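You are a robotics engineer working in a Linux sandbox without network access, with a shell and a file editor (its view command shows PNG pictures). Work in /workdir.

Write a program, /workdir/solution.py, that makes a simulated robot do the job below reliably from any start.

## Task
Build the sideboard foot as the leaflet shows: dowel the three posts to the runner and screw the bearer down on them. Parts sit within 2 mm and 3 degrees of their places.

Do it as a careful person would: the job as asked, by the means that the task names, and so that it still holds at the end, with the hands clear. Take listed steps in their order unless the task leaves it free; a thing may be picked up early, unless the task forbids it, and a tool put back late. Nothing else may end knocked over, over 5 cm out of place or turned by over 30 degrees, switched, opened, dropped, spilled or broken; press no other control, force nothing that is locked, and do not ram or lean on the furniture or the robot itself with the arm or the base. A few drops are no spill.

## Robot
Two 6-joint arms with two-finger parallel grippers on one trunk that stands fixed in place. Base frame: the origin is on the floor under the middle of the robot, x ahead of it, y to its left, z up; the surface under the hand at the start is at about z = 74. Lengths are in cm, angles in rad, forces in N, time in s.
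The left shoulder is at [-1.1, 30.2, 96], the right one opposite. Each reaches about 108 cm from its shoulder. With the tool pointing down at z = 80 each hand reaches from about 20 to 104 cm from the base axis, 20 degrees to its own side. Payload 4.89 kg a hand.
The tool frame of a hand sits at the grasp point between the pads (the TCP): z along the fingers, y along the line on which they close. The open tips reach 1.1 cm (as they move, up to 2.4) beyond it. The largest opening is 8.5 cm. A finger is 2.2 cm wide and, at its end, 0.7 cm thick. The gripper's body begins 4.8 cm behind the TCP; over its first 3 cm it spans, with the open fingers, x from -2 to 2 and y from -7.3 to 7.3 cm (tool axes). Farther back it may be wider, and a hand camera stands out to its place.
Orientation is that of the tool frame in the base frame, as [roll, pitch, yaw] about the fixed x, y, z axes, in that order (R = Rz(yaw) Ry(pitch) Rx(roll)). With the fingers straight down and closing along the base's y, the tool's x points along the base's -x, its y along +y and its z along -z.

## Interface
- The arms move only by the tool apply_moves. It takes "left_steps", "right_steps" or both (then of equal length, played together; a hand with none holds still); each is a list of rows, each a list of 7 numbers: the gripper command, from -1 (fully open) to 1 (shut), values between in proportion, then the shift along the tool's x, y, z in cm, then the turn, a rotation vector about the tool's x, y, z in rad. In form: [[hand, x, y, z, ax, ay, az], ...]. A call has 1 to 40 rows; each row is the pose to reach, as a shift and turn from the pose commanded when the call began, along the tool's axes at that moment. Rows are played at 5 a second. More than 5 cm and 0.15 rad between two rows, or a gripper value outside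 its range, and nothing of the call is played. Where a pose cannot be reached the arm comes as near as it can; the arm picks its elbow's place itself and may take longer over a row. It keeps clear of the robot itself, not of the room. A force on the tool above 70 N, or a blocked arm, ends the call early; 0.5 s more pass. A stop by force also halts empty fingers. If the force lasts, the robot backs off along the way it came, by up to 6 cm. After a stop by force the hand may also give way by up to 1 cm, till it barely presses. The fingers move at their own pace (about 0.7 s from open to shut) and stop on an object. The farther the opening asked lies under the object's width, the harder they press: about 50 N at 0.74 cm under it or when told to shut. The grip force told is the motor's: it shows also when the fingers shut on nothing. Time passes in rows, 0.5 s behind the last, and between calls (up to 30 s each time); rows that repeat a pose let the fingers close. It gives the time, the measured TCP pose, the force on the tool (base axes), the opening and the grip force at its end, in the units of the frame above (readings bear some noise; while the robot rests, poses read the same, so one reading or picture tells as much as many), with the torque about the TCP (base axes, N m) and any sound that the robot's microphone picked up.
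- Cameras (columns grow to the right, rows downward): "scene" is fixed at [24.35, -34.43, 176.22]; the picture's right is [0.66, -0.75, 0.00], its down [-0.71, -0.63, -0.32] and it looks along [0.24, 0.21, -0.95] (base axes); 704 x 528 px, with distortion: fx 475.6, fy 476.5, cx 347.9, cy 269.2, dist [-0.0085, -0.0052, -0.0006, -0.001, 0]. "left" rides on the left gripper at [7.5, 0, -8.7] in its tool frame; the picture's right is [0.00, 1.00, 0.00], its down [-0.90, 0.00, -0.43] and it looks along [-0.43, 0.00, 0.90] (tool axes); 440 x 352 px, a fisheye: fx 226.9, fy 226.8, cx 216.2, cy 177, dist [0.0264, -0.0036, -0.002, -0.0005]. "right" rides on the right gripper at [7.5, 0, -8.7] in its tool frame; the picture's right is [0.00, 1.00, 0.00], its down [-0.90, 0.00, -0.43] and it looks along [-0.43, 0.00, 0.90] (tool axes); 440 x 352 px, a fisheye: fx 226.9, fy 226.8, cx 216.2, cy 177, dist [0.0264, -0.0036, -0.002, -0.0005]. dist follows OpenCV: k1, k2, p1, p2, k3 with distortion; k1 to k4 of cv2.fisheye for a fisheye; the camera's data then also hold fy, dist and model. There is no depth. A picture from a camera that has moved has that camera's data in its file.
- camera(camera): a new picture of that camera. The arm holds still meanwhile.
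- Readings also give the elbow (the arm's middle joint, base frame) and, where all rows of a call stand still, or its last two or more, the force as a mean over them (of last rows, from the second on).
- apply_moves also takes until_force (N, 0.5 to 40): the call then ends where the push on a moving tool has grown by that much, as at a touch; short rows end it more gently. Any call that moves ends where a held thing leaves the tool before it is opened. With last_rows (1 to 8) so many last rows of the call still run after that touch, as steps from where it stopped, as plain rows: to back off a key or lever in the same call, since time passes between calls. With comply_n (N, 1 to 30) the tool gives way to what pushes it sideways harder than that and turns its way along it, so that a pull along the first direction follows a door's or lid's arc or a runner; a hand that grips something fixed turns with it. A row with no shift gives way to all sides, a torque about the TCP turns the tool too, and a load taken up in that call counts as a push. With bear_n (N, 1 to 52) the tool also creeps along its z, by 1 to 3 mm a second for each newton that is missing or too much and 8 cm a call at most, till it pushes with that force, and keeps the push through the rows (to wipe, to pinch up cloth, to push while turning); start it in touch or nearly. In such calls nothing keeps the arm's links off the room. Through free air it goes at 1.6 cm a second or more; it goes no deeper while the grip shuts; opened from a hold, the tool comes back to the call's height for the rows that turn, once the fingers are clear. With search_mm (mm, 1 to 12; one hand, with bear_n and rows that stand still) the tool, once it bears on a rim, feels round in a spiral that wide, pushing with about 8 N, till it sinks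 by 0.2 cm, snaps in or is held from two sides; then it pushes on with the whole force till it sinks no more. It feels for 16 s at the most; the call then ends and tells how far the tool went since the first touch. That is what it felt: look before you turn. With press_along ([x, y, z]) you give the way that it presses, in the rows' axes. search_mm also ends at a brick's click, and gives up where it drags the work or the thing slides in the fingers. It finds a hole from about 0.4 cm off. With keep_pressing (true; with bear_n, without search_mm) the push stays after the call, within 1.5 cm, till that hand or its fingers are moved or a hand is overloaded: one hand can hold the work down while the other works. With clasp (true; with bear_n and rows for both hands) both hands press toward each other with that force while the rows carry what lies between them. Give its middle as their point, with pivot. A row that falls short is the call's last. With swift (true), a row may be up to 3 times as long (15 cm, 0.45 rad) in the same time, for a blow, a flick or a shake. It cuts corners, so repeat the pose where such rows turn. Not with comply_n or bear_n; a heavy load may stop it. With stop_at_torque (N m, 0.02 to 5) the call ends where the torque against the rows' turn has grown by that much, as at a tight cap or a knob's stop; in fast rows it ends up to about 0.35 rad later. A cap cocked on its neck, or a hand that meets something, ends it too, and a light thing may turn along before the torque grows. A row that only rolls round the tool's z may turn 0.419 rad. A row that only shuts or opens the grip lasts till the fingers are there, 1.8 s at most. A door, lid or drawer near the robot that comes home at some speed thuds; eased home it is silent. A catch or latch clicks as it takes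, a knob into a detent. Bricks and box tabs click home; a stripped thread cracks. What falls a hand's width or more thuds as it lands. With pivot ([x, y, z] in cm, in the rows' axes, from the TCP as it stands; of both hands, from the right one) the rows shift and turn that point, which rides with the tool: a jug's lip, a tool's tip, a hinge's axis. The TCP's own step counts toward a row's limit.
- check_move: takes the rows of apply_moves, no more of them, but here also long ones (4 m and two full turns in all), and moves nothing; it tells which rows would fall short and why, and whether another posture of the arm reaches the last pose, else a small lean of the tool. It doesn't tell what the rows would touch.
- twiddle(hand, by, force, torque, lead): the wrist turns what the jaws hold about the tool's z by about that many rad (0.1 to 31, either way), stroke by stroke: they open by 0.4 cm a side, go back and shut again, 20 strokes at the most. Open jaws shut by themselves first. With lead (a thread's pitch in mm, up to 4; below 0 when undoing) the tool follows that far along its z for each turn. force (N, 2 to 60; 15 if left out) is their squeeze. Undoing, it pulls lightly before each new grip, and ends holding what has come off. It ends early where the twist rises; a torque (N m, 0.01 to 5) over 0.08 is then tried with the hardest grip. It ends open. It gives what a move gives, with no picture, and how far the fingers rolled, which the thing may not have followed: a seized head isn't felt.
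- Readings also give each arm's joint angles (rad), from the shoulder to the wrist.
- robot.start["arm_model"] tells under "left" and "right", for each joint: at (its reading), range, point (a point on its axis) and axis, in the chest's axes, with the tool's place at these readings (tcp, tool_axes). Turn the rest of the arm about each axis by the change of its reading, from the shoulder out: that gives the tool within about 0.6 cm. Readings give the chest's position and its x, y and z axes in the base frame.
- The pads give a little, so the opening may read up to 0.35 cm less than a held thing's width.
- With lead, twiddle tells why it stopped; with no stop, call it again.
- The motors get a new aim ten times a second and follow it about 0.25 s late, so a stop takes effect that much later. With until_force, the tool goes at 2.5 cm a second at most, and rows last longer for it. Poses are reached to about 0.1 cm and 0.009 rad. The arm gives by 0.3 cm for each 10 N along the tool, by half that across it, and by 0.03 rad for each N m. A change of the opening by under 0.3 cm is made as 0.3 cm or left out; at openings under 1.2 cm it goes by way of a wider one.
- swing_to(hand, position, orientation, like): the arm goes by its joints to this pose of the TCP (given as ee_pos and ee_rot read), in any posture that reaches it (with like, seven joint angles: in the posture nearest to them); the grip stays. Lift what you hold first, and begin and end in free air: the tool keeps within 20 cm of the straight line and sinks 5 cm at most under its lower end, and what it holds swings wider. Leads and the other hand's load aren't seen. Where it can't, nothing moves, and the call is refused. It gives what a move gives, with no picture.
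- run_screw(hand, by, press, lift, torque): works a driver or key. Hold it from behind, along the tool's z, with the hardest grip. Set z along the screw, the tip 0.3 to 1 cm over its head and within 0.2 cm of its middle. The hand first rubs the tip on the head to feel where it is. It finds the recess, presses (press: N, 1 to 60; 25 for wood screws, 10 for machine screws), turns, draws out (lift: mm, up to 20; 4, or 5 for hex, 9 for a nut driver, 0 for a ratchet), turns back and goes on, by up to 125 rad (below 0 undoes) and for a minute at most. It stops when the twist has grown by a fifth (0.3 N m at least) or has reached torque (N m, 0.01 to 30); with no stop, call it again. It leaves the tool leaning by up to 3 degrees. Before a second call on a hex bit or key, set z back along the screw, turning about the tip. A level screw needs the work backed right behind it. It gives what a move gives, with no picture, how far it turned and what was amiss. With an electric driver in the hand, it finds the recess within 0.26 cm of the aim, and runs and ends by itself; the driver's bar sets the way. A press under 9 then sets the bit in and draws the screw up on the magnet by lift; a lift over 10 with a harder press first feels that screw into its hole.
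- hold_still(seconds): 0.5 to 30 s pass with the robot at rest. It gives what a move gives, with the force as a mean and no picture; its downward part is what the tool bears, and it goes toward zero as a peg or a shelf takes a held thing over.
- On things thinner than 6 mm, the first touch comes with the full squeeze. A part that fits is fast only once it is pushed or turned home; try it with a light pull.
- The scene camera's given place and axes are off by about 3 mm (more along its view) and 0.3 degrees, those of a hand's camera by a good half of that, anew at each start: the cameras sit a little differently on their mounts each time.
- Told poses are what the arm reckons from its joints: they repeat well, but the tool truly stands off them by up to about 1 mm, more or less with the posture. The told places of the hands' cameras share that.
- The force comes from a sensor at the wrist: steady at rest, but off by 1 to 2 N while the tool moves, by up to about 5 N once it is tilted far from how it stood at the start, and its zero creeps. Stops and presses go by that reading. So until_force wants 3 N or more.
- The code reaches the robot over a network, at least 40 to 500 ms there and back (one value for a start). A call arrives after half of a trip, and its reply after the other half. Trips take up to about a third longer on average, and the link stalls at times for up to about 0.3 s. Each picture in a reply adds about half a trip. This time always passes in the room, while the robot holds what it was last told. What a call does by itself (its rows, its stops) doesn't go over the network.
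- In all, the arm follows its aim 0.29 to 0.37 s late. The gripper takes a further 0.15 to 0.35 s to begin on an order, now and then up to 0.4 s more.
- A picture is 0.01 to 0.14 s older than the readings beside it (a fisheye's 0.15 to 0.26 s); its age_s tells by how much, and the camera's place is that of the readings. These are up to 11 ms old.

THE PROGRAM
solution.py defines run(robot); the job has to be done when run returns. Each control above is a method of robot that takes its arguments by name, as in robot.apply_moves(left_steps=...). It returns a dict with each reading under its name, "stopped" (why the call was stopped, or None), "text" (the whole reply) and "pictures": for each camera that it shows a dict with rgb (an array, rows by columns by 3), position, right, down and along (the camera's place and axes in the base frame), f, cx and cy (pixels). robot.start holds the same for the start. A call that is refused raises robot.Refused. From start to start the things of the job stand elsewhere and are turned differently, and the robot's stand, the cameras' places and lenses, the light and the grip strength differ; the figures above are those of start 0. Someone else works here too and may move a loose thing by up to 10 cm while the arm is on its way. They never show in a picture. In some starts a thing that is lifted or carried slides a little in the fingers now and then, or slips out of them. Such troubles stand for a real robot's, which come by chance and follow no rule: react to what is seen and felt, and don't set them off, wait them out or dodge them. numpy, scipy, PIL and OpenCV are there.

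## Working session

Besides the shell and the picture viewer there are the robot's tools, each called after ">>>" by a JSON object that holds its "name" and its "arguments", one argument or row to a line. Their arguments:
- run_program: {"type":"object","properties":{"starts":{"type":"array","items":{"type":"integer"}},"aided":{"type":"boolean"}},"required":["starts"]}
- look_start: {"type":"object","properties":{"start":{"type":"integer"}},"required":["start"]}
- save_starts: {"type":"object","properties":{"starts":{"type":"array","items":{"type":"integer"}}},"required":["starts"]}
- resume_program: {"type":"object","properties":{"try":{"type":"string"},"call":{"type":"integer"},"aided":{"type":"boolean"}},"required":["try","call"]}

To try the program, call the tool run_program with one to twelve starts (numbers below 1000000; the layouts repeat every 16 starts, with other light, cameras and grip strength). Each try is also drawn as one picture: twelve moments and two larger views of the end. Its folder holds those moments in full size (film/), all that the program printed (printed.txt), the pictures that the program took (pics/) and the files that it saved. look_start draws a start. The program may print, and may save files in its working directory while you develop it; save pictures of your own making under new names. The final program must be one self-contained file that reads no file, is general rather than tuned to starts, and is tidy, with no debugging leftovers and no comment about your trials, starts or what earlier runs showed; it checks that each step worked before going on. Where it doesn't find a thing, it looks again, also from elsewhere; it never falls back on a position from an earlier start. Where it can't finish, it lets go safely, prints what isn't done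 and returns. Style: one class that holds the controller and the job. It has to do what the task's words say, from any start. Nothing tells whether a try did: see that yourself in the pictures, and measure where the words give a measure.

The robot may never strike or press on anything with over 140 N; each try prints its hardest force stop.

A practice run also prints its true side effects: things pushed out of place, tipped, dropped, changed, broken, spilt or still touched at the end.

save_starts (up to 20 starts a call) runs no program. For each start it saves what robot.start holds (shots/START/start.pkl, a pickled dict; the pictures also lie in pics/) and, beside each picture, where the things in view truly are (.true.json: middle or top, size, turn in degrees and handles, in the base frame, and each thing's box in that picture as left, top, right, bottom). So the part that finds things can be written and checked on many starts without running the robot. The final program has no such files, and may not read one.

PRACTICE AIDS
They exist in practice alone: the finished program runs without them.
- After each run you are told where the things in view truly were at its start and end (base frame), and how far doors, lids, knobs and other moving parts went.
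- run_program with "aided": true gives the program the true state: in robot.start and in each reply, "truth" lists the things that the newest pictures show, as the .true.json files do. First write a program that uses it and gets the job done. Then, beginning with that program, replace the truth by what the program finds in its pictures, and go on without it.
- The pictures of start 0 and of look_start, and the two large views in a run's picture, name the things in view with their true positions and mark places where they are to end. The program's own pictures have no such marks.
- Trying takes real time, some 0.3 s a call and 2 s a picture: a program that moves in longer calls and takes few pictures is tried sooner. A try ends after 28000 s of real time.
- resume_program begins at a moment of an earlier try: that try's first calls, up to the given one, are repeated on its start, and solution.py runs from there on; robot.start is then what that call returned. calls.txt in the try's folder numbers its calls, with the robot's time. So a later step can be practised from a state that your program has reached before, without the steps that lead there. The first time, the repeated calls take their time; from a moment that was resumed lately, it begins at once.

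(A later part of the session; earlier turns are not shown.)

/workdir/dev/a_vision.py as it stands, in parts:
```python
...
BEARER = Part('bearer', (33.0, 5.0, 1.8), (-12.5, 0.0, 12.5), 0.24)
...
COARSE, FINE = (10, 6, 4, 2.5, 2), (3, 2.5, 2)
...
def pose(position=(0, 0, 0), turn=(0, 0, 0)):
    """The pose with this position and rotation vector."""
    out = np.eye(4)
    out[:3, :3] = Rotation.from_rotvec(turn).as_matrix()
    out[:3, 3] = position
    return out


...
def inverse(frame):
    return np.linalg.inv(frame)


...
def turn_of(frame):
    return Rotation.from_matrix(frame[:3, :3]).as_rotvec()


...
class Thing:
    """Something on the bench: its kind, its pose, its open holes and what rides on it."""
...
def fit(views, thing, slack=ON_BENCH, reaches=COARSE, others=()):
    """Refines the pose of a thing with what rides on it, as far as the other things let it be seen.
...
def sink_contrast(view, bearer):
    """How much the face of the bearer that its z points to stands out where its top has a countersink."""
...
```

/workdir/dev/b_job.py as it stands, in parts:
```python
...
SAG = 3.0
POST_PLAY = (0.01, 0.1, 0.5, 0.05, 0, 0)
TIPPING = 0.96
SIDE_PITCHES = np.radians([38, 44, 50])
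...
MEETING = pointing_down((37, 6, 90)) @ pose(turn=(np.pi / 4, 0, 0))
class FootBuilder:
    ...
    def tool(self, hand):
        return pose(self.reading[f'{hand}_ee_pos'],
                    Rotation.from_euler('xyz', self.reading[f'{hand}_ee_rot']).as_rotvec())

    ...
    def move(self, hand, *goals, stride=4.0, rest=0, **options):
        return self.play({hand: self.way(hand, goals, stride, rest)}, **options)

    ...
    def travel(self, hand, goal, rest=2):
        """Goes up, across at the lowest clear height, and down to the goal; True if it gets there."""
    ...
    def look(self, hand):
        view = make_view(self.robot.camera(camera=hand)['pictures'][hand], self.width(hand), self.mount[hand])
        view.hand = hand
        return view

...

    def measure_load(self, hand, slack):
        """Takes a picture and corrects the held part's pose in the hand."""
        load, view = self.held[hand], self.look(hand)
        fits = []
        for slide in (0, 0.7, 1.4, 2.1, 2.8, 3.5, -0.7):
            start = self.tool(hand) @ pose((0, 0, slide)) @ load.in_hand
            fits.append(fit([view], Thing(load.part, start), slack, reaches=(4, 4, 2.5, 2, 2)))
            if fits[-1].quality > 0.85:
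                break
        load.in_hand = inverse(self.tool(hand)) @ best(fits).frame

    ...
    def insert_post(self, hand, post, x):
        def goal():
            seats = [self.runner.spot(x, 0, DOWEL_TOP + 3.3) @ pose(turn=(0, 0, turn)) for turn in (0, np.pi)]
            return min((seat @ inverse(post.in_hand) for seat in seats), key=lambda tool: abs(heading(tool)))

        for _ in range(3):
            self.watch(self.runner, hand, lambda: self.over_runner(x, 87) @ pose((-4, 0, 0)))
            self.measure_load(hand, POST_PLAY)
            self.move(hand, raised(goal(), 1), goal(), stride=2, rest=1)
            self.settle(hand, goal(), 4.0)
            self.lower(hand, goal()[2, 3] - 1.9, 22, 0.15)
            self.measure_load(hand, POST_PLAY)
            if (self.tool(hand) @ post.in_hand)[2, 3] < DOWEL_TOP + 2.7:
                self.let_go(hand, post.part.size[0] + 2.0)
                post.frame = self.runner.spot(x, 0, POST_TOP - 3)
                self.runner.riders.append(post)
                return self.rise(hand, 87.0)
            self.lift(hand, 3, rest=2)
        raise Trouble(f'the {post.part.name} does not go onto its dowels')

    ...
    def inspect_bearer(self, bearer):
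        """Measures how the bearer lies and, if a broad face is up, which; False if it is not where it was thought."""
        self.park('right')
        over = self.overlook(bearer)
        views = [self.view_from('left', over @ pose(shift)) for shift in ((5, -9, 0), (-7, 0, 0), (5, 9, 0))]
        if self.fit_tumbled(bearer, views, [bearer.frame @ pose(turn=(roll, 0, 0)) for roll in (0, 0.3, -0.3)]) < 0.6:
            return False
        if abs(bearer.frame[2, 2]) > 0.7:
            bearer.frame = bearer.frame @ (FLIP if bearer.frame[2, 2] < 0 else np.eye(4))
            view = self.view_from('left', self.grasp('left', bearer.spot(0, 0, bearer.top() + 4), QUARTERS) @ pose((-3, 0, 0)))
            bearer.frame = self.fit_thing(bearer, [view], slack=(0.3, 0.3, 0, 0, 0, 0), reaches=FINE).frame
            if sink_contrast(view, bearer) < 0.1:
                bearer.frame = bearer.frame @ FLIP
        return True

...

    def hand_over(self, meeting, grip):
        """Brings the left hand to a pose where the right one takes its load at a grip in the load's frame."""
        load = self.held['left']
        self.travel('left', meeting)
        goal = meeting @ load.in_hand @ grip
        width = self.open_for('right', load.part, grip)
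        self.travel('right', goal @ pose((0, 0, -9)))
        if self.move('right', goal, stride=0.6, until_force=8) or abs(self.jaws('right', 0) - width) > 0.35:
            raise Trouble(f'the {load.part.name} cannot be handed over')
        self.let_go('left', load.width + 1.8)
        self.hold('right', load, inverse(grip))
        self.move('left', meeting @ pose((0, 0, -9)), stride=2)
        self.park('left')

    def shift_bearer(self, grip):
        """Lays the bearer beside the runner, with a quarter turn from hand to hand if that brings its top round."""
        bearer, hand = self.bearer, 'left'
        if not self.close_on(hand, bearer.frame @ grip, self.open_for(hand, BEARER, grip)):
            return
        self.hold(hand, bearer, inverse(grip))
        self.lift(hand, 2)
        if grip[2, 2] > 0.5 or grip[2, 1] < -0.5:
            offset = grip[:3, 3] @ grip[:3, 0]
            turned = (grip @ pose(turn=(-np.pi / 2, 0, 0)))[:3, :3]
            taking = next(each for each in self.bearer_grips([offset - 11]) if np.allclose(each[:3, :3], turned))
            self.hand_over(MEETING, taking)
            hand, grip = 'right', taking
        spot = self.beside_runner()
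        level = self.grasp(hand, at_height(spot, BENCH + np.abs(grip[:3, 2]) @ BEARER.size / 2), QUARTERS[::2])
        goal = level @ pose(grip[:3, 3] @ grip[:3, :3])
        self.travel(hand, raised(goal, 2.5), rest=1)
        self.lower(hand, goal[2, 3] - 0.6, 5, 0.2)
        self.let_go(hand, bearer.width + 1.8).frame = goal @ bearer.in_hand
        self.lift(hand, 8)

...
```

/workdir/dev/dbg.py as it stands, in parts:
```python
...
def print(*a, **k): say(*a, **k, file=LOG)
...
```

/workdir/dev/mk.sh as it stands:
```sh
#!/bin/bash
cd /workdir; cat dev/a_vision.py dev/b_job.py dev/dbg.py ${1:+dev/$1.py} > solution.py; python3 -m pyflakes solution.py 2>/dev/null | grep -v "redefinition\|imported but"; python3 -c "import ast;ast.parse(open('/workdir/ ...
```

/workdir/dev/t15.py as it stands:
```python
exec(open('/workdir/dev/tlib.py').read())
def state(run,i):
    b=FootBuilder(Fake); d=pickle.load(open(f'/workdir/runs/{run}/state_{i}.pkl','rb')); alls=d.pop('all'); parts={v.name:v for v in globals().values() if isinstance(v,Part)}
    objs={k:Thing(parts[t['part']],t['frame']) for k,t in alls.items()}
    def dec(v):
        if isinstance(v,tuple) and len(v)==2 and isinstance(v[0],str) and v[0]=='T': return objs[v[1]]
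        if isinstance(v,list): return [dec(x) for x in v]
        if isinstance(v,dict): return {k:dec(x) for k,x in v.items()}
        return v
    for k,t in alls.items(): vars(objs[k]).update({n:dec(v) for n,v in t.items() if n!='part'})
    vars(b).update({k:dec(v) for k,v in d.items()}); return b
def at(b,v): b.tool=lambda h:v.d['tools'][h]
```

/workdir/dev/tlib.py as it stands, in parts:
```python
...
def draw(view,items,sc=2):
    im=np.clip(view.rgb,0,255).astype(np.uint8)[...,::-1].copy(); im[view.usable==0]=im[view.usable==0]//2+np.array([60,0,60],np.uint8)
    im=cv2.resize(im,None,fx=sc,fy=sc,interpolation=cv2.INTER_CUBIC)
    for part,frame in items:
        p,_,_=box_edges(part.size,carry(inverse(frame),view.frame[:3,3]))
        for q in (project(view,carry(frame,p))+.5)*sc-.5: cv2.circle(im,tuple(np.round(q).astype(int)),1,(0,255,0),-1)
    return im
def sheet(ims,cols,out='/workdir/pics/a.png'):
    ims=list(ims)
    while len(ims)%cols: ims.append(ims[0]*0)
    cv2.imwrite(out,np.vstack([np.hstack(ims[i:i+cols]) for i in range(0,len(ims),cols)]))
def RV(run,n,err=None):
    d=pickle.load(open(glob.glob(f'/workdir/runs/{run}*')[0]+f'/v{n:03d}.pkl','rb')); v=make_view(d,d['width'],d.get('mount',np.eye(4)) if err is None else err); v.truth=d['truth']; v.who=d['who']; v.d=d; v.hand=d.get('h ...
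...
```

```bash
cd /workdir; for d in runs/035_start139 runs/035_start140; do echo == $d; grep "sink\|RIGHTED\|STATE" $d/log.txt; sed -n '/^STATE lean /,$p' $d/log.txt | grep -v "pic l \|travel<look_around\|travel<inspect" | cut -c1-180 | head -50; done
```

```text
== runs/035_start139
STATE 1 call 44
   sink 0.28 [180]
   sink 0.04 [0]
RIGHTED [32.6  -7.35 74.9 ]
STATE down call 110
   sink 0.03 [0]
   sink 0.37 [180]
RIGHTED [32.72 -7.39 74.9 ]
STATE up call 179
STATE lean call 189
   sink 0.34 [145]
   sink 0.39 [180]
RIGHTED [32.5  -7.27 74.9 ]
STATE lean call 189
   tumbled bearer q0.44 at [65.88 -0.32 83.62] up [-0.11  0.94  0.34] z [-0.9  -0.28  0.34] err [26.98  9.58  7.52] ([33.0, 5.0, 1.8], 145)
   tumbled bearer q0.99 at [38.74 -9.88 76.08] up [-0.    0.58  0.82] z [-0.58 -0.    0.82] err [-0.16  0.02 -0.02] ([33.0, 5.0, 1.8], 145)
   tumbled bearer q0.99 at [38.75 -9.89 76.11] up [-0.    0.58  0.82] z [-0.58 -0.    0.82] err [-0.15  0.01  0.01] ([33.0, 5.0, 1.8], 145)
   fit bearer q0.98 n[84 56] m3 d [-0.02  0.    0.  ] [ 0. -0. -0.] err [-0.15  0.03  0.01] fit_thing<inspect_bearer<find_
   sink 0.34 [145]
#206 t450 l travel<close_on<shift_bearer<right_bearer<ag [ 37.95 -11.82  82.8 ] F [ 0.2  0.  -1.6] w 6.84 g 0 
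#207 t453 l lower<close_on<shift_bearer<right_bearer<aga [ 37.87 -11.84  77.41] F [-2.2 -0.2  2.3] w 6.88 g 0 
#208 t454 l settle<close_on<shift_bearer<right_bearer<ag [ 37.96 -11.9   77.43] F [-2.2 -0.4  1.8] w 6.88 g 0 
#209 t456 l jaws<close_on<shift_bearer<right_bearer<agai [ 38.  -11.9  77.4] F [-0.9  0.2  2.1] w 5.01 g 50 
#210 t457 l shift_bearer<right_bearer<again [ 38.03 -11.9   79.21] F [-1.  -0.6 -3.4] w 5.01 g 50 
#211 t462 l travel<shift_bearer<right_bearer<again [33.86 -6.77 83.75] F [-0.8  0.2 -2.5] w 5.01 g 50 
#212 t465 l travel<shift_bearer<right_bearer<again [32.58 -5.19 78.86] F [-0.1  0.3 -3. ] w 5.01 g 50 
#213 t468 l lower<shift_bearer<right_bearer<again [32.55 -5.23 77.23] F [ 0.   0.4 -0.6] w 5.01 g 50 TOUCH
#214 t470 l jaws<let_go<shift_bearer<right_bearer<again [32.54 -5.25 77.23] F [ 0.3  0.3 -0.7] w 6.84 g 0 
#215 t471 l shift_bearer<right_bearer<again [32.61 -5.3  85.25] F [-0.6  0.4 -1.3] w 6.84 g 0 
   tumbled bearer q0.99 at [32.52 -7.3  74.91] up [0.01 0.01 1.  ] z [ 0.01 -0.01  1.  ] err [-0.08 -0.1   0.01] ([33.0, 5.0, 1.8], 180)
   fit bearer q0.99 n[84 55] m3 d [ 0.03  0.02 -0.  ] [-0. -0. -0.] err [-0.1  -0.07  0.01] fit_thing<inspect_bearer<right
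   sink 0.39 [180]
RIGHTED [32.5  -7.27 74.9 ]
#225 pic r  
#226 pic s  
== runs/035_start140
STATE 1 call 44
   sink 0.36 [180]
   sink 0.03 [0]
RIGHTED [ 45.27 -16.12  74.9 ]
STATE down call 111
   sink 0.03 [0]
   sink 0.4 [180]
RIGHTED [ 45.28 -16.24  74.9 ]
STATE up call 176
STATE lean call 186
   sink 0.28 [180]
   sink 0.35 [180]
RIGHTED [ 45.11 -14.81  74.9 ]
STATE lean call 186
MOVED foot bearer [45.3, -16.1, 74.9] -100.0 -> [50.1, -15.1, 74.9] -95.0
   tumbled bearer q0.88 at [ 50.03 -15.26  74.91] up [-0.   -0.02  1.  ] z [ 0.02 -0.    1.  ] err [-0.07 -0.16  0.01] ([33.0, 5.0, 1.8], 180)
   tumbled bearer q0.96 at [ 50.04 -15.26  74.9 ] up [-0. -0.  1.] z [ 0. -0.  1.] err [-0.06 -0.16  0.  ] ([33.0, 5.0, 1.8], 180)
   fit bearer q0.98 n[66 51] m3 d [-0.03  0.    0.  ] [-0.  0. -0.] err [-0.05 -0.13  0.  ] fit_thing<inspect_bearer<find_
   sink 0.28 [180]
#203 t453 l travel<drag_bearer<right_bearer<again [ 49.96 -15.33  80.2 ] F [ 0.7 -0.5  0. ] w 0.0 g 44 
#204 t456 l lower<drag_bearer<right_bearer<again [ 49.96 -15.33  78.23] F [-0.2  0.3  1.2] w 0.0 g 44 TOUCH
#205 t459 l drag_bearer<right_bearer<again [ 44.35 -14.34  78.22] F [ 4.7 -1.1  9.8] w 0.0 g 45 
#206 t461 l drag_bearer<right_bearer<again [ 44.13 -14.31  83.78] F [ 1.1 -0.2 -0.4] w 0.0 g 45 
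MOVED foot bearer [50.1, -15.1, 74.9] -95.0 -> [45.2, -14.7, 74.9] -108.0
   tumbled bearer q0.97 at [ 45.08 -14.82  74.89] up [-0.   -0.01  1.  ] z [ 0.01 -0.    1.  ] err [-0.12 -0.12 -0.01] ([33.0, 5.0, 1.8], 180)
   fit bearer q0.75 n[20  4] m1 d [-0.01  0.03  0.  ] [-0. -0.  0.] err [-0.09 -0.11 -0.01] fit_thing<inspect_bearer<right
   sink 0.35 [180]
RIGHTED [ 45.11 -14.81  74.9 ]
#216 pic r  
#217 pic s  
```

View /workdir/runs/035_start139/film.png

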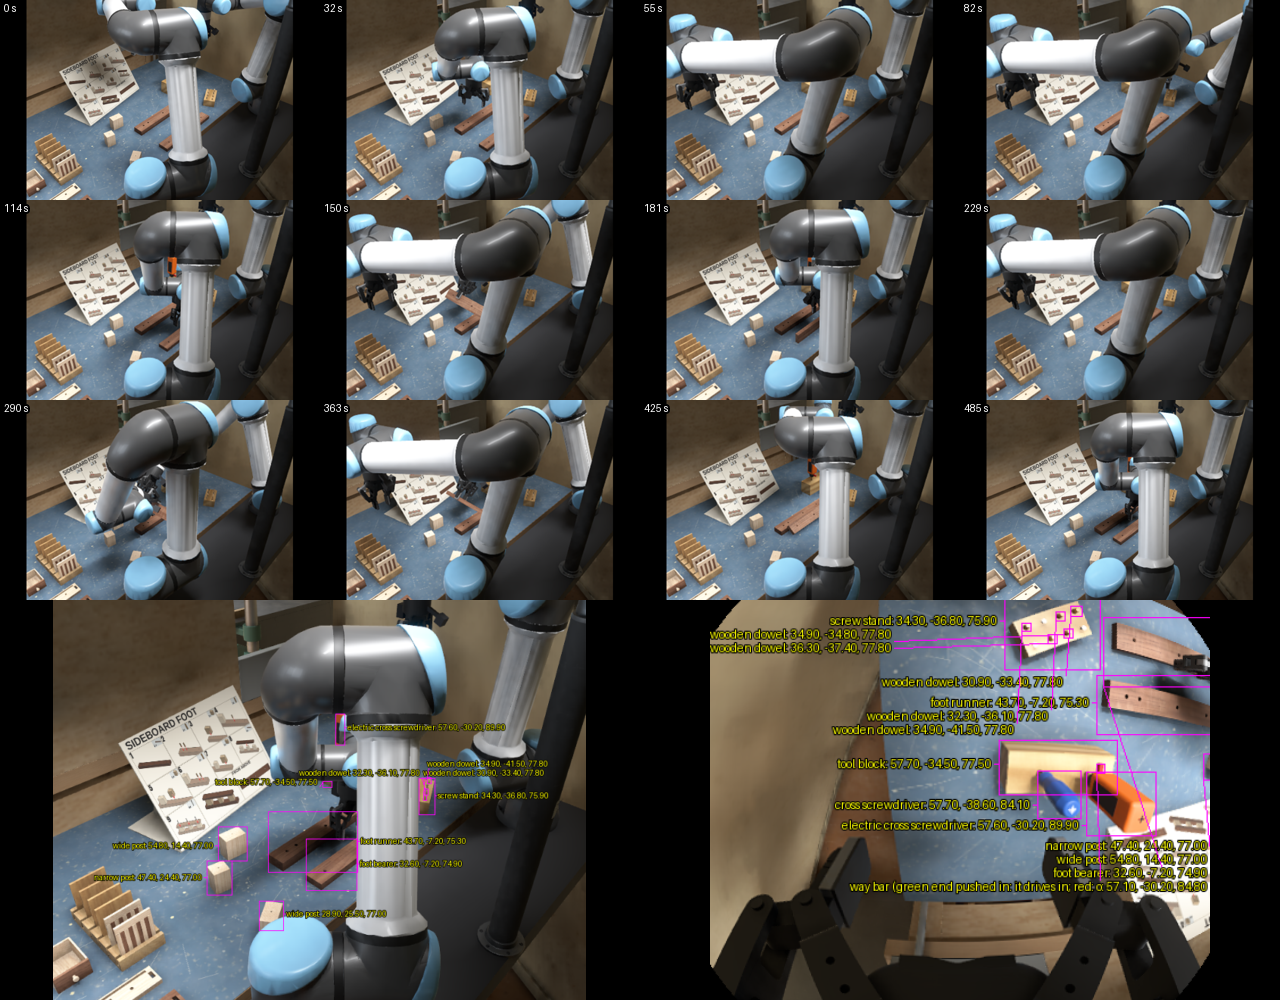

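```bash
cd /workdir; python3 - <<'E'
p='dev/b_job.py'; s=open(p).read()
s=s.replace("POST_PLAY = (0.01, 0.1, 0.5, 0.05, 0, 0)\n","")
s=s.replace("self.measure_load(hand, POST_PLAY)","self.measure_load(hand)")
s=s.replace('''    def measure_load(self, hand, slack):
        """Takes a picture and corrects the held part's pose in the hand."""
        load, view = self.held[hand], self.look(hand)
        fits = []
''','''    def measure_load(self, hand):
        """Takes a picture and corrects the held part's pose for its sliding and tilting between the pads."""
        load, view, fits = self.held[hand], self.look(hand), []
        slack = (((0.1, 0.01, 0.5), (0, 0.05, 0)) @ np.abs(load.in_hand[:3, :3]).round()).ravel()
''')
s=s.replace("""        self.travel('left', meeting)
        goal = meeting @ load.in_hand @ grip""","""        self.travel('left', MEETING)
        self.measure_load('left')
        goal = self.tool('left') @ load.in_hand @ grip""")
s=s.replace('''    def hand_over(self, meeting, grip):
        """Brings the left hand to a pose where the right one takes its load at a grip in the load's frame."""''','''    def hand_over(self, grip):
        """Passes the left hand's load to the right one, which takes it at this grip in the load's frame."""''')
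s=s.replace("self.move('left', meeting @ pose((0, 0, -9)), stride=2)","self.move('left', MEETING @ pose((0, 0, -9)), stride=2)")
s=s.replace("self.hand_over(MEETING, taking)","self.hand_over(taking)")
s=s.replace("sink_contrast(view, bearer) < 0.1:","sink_contrast(view, bearer) < 0.13:")
open(p,'w').write(s)
E
cat > dev/t34.py <<'E'
exec(open('/workdir/dev/t15.py').read())
v=RV('035_start147',69); b=state('035_start147',1); at(b,v); b.look=lambda h:v
b.held['left']=b.bearer; b.bearer.in_hand=v.d['held']['left'][1]
print(b.bearer.in_hand); b.measure_load('left'); print(b.bearer.in_hand)
sheet([draw(v,[(BEARER,b.tool('left')@b.bearer.in_hand)])],1)
E
python3 dev/t34.py; bash dev/mk.sh; cp dev/a_vision.py dev/a_vision_036.py; cp dev/b_job.py dev/b_job_036.py
```

```text
[[ 1.   0.   0.  -2. ]
 [ 0.   1.   0.   0. ]
 [ 0.   0.   1.   1.4]
 [ 0.   0.   0.   1. ]]
[[ 1.    -0.     0.024 -1.999]
 [ 0.     1.    -0.     0.002]
 [-0.024 -0.     1.     0.792]
 [ 0.     0.     0.     1.   ]]
```

View /workdir/pics/a.png

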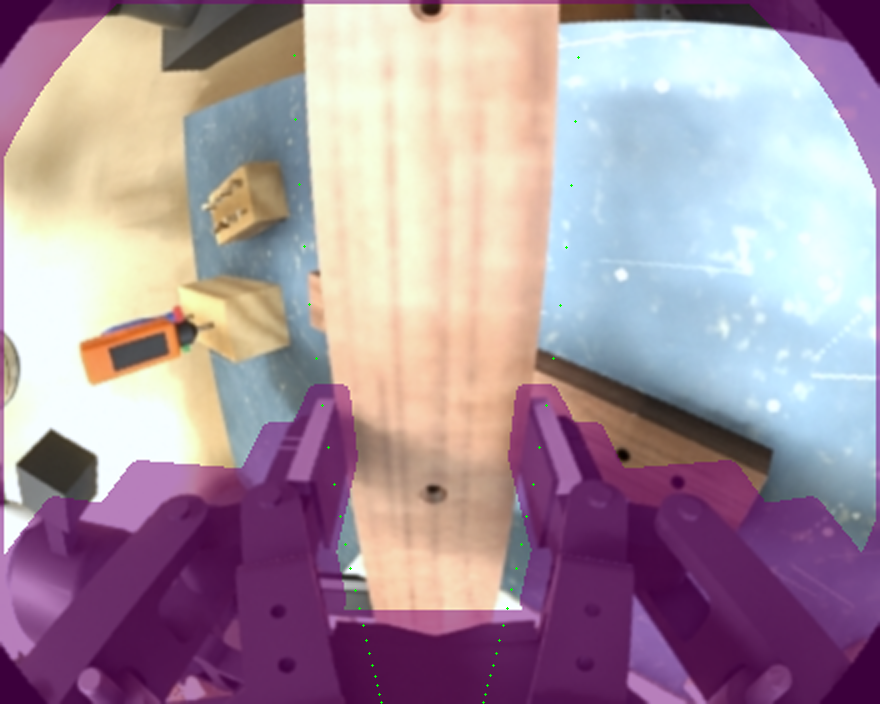

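```bash
cd /workdir; cat >> dev/t34.py <<'E'
load=b.bearer; load.in_hand=v.d['held']['left'][1]
slack = (((0.1, 0.01, 0.5), (0, 0.05, 0)) @ np.abs(load.in_hand[:3, :3]).round()).ravel()
for reaches in ((4,4,2.5,2,2),FINE):
  for slide in (0, 0.35,0.7,1.0, 1.4, 2.1, 2.8, 3.5, -0.7):
    start = b.tool('left') @ pose((0, 0, slide)) @ load.in_hand
    s=fit([v], Thing(load.part, start), slack, reaches=reaches); print(slide,round(s.quality,2),s.sought,(inverse(b.tool('left'))@s.frame)[:3,3], np.degrees(turn_of(inverse(b.tool('left'))@s.frame)))
sheet([cv2.resize((np.dstack([v.solid]*3)*255).astype(np.uint8),None,fx=2,fy=2)],1)
E
python3 dev/t34.py | tail -18
```

```text
0 0.31 [24.  8.] [-1.999 -0.002  2.208] [0.    1.566 0.   ]
0.35 0.33 [24.  8.] [-1.999 -0.001  2.223] [0.    1.627 0.   ]
0.7 0.33 [24.  8.] [-2.    -0.001  2.233] [0.    1.669 0.   ]
1.0 0.31 [24.  8.] [-2.     0.     2.255] [0.    1.798 0.   ]
1.4 0.31 [24.  8.] [-2.001 -0.     2.258] [0.    1.806 0.   ]
2.1 0.17 [26.  8.] [-1.999  0.001  2.693] [ 0.    -1.002 -0.   ]
2.8 0.02 [32.  8.] [-2.     0.     4.163] [ 0.    -0.038  0.   ]
3.5 0.04 [34. 12.] [-2.     0.     4.863] [ 0.    -0.219  0.   ]
-0.7 0.42 [18.  4.] [-1.999  0.002  0.792] [0.    1.403 0.   ]
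0 0.46 [25.  8.] [-1.773 -0.001  2.119] [0.    4.422 0.   ]
0.35 0.33 [24.  8.] [-1.999 -0.001  2.221] [0.    1.619 0.   ]
0.7 0.31 [24.  8.] [-2.    -0.001  2.234] [0.    1.674 0.   ]
1.0 0.31 [24.  8.] [-2.    -0.001  2.247] [0.   1.74 0.  ]
1.4 0.33 [26.  8.] [-2.001  0.001  2.288] [0.    1.946 0.   ]
2.1 0.19 [26.  8.] [-1.999  0.002  2.645] [ 0.    -0.501  0.   ]
2.8 0.02 [32.  8.] [-2.     0.     4.162] [ 0.    -0.039  0.   ]
3.5 0.04 [34. 12.] [-2.    0.    4.86] [ 0.    -0.223  0.   ]
-0.7 0.42 [18.  4.] [-1.999  0.002  0.791] [0.    1.421 0.   ]
```

```bash
cd /workdir; python3 - <<'E'
p='dev/b_job.py'; s=open(p).read()
s=s.replace("def measure_load(self, hand):","def measure_load(self, hand, slides=(0, 0.7, 1.4, 2.1, 2.8, 3.5, -0.7)):")
s=s.replace("for slide in (0, 0.7, 1.4, 2.1, 2.8, 3.5, -0.7):","for slide in slides:")
s=s.replace("self.measure_load('left')","self.measure_load('left', slides=(0, 0.7, 1.4))")
open(p,'w').write(s)
E
bash dev/mk.sh; cp dev/a_vision.py dev/a_vision_036.py; cp dev/b_job.py dev/b_job_036.py
```

```text
(no output)
```

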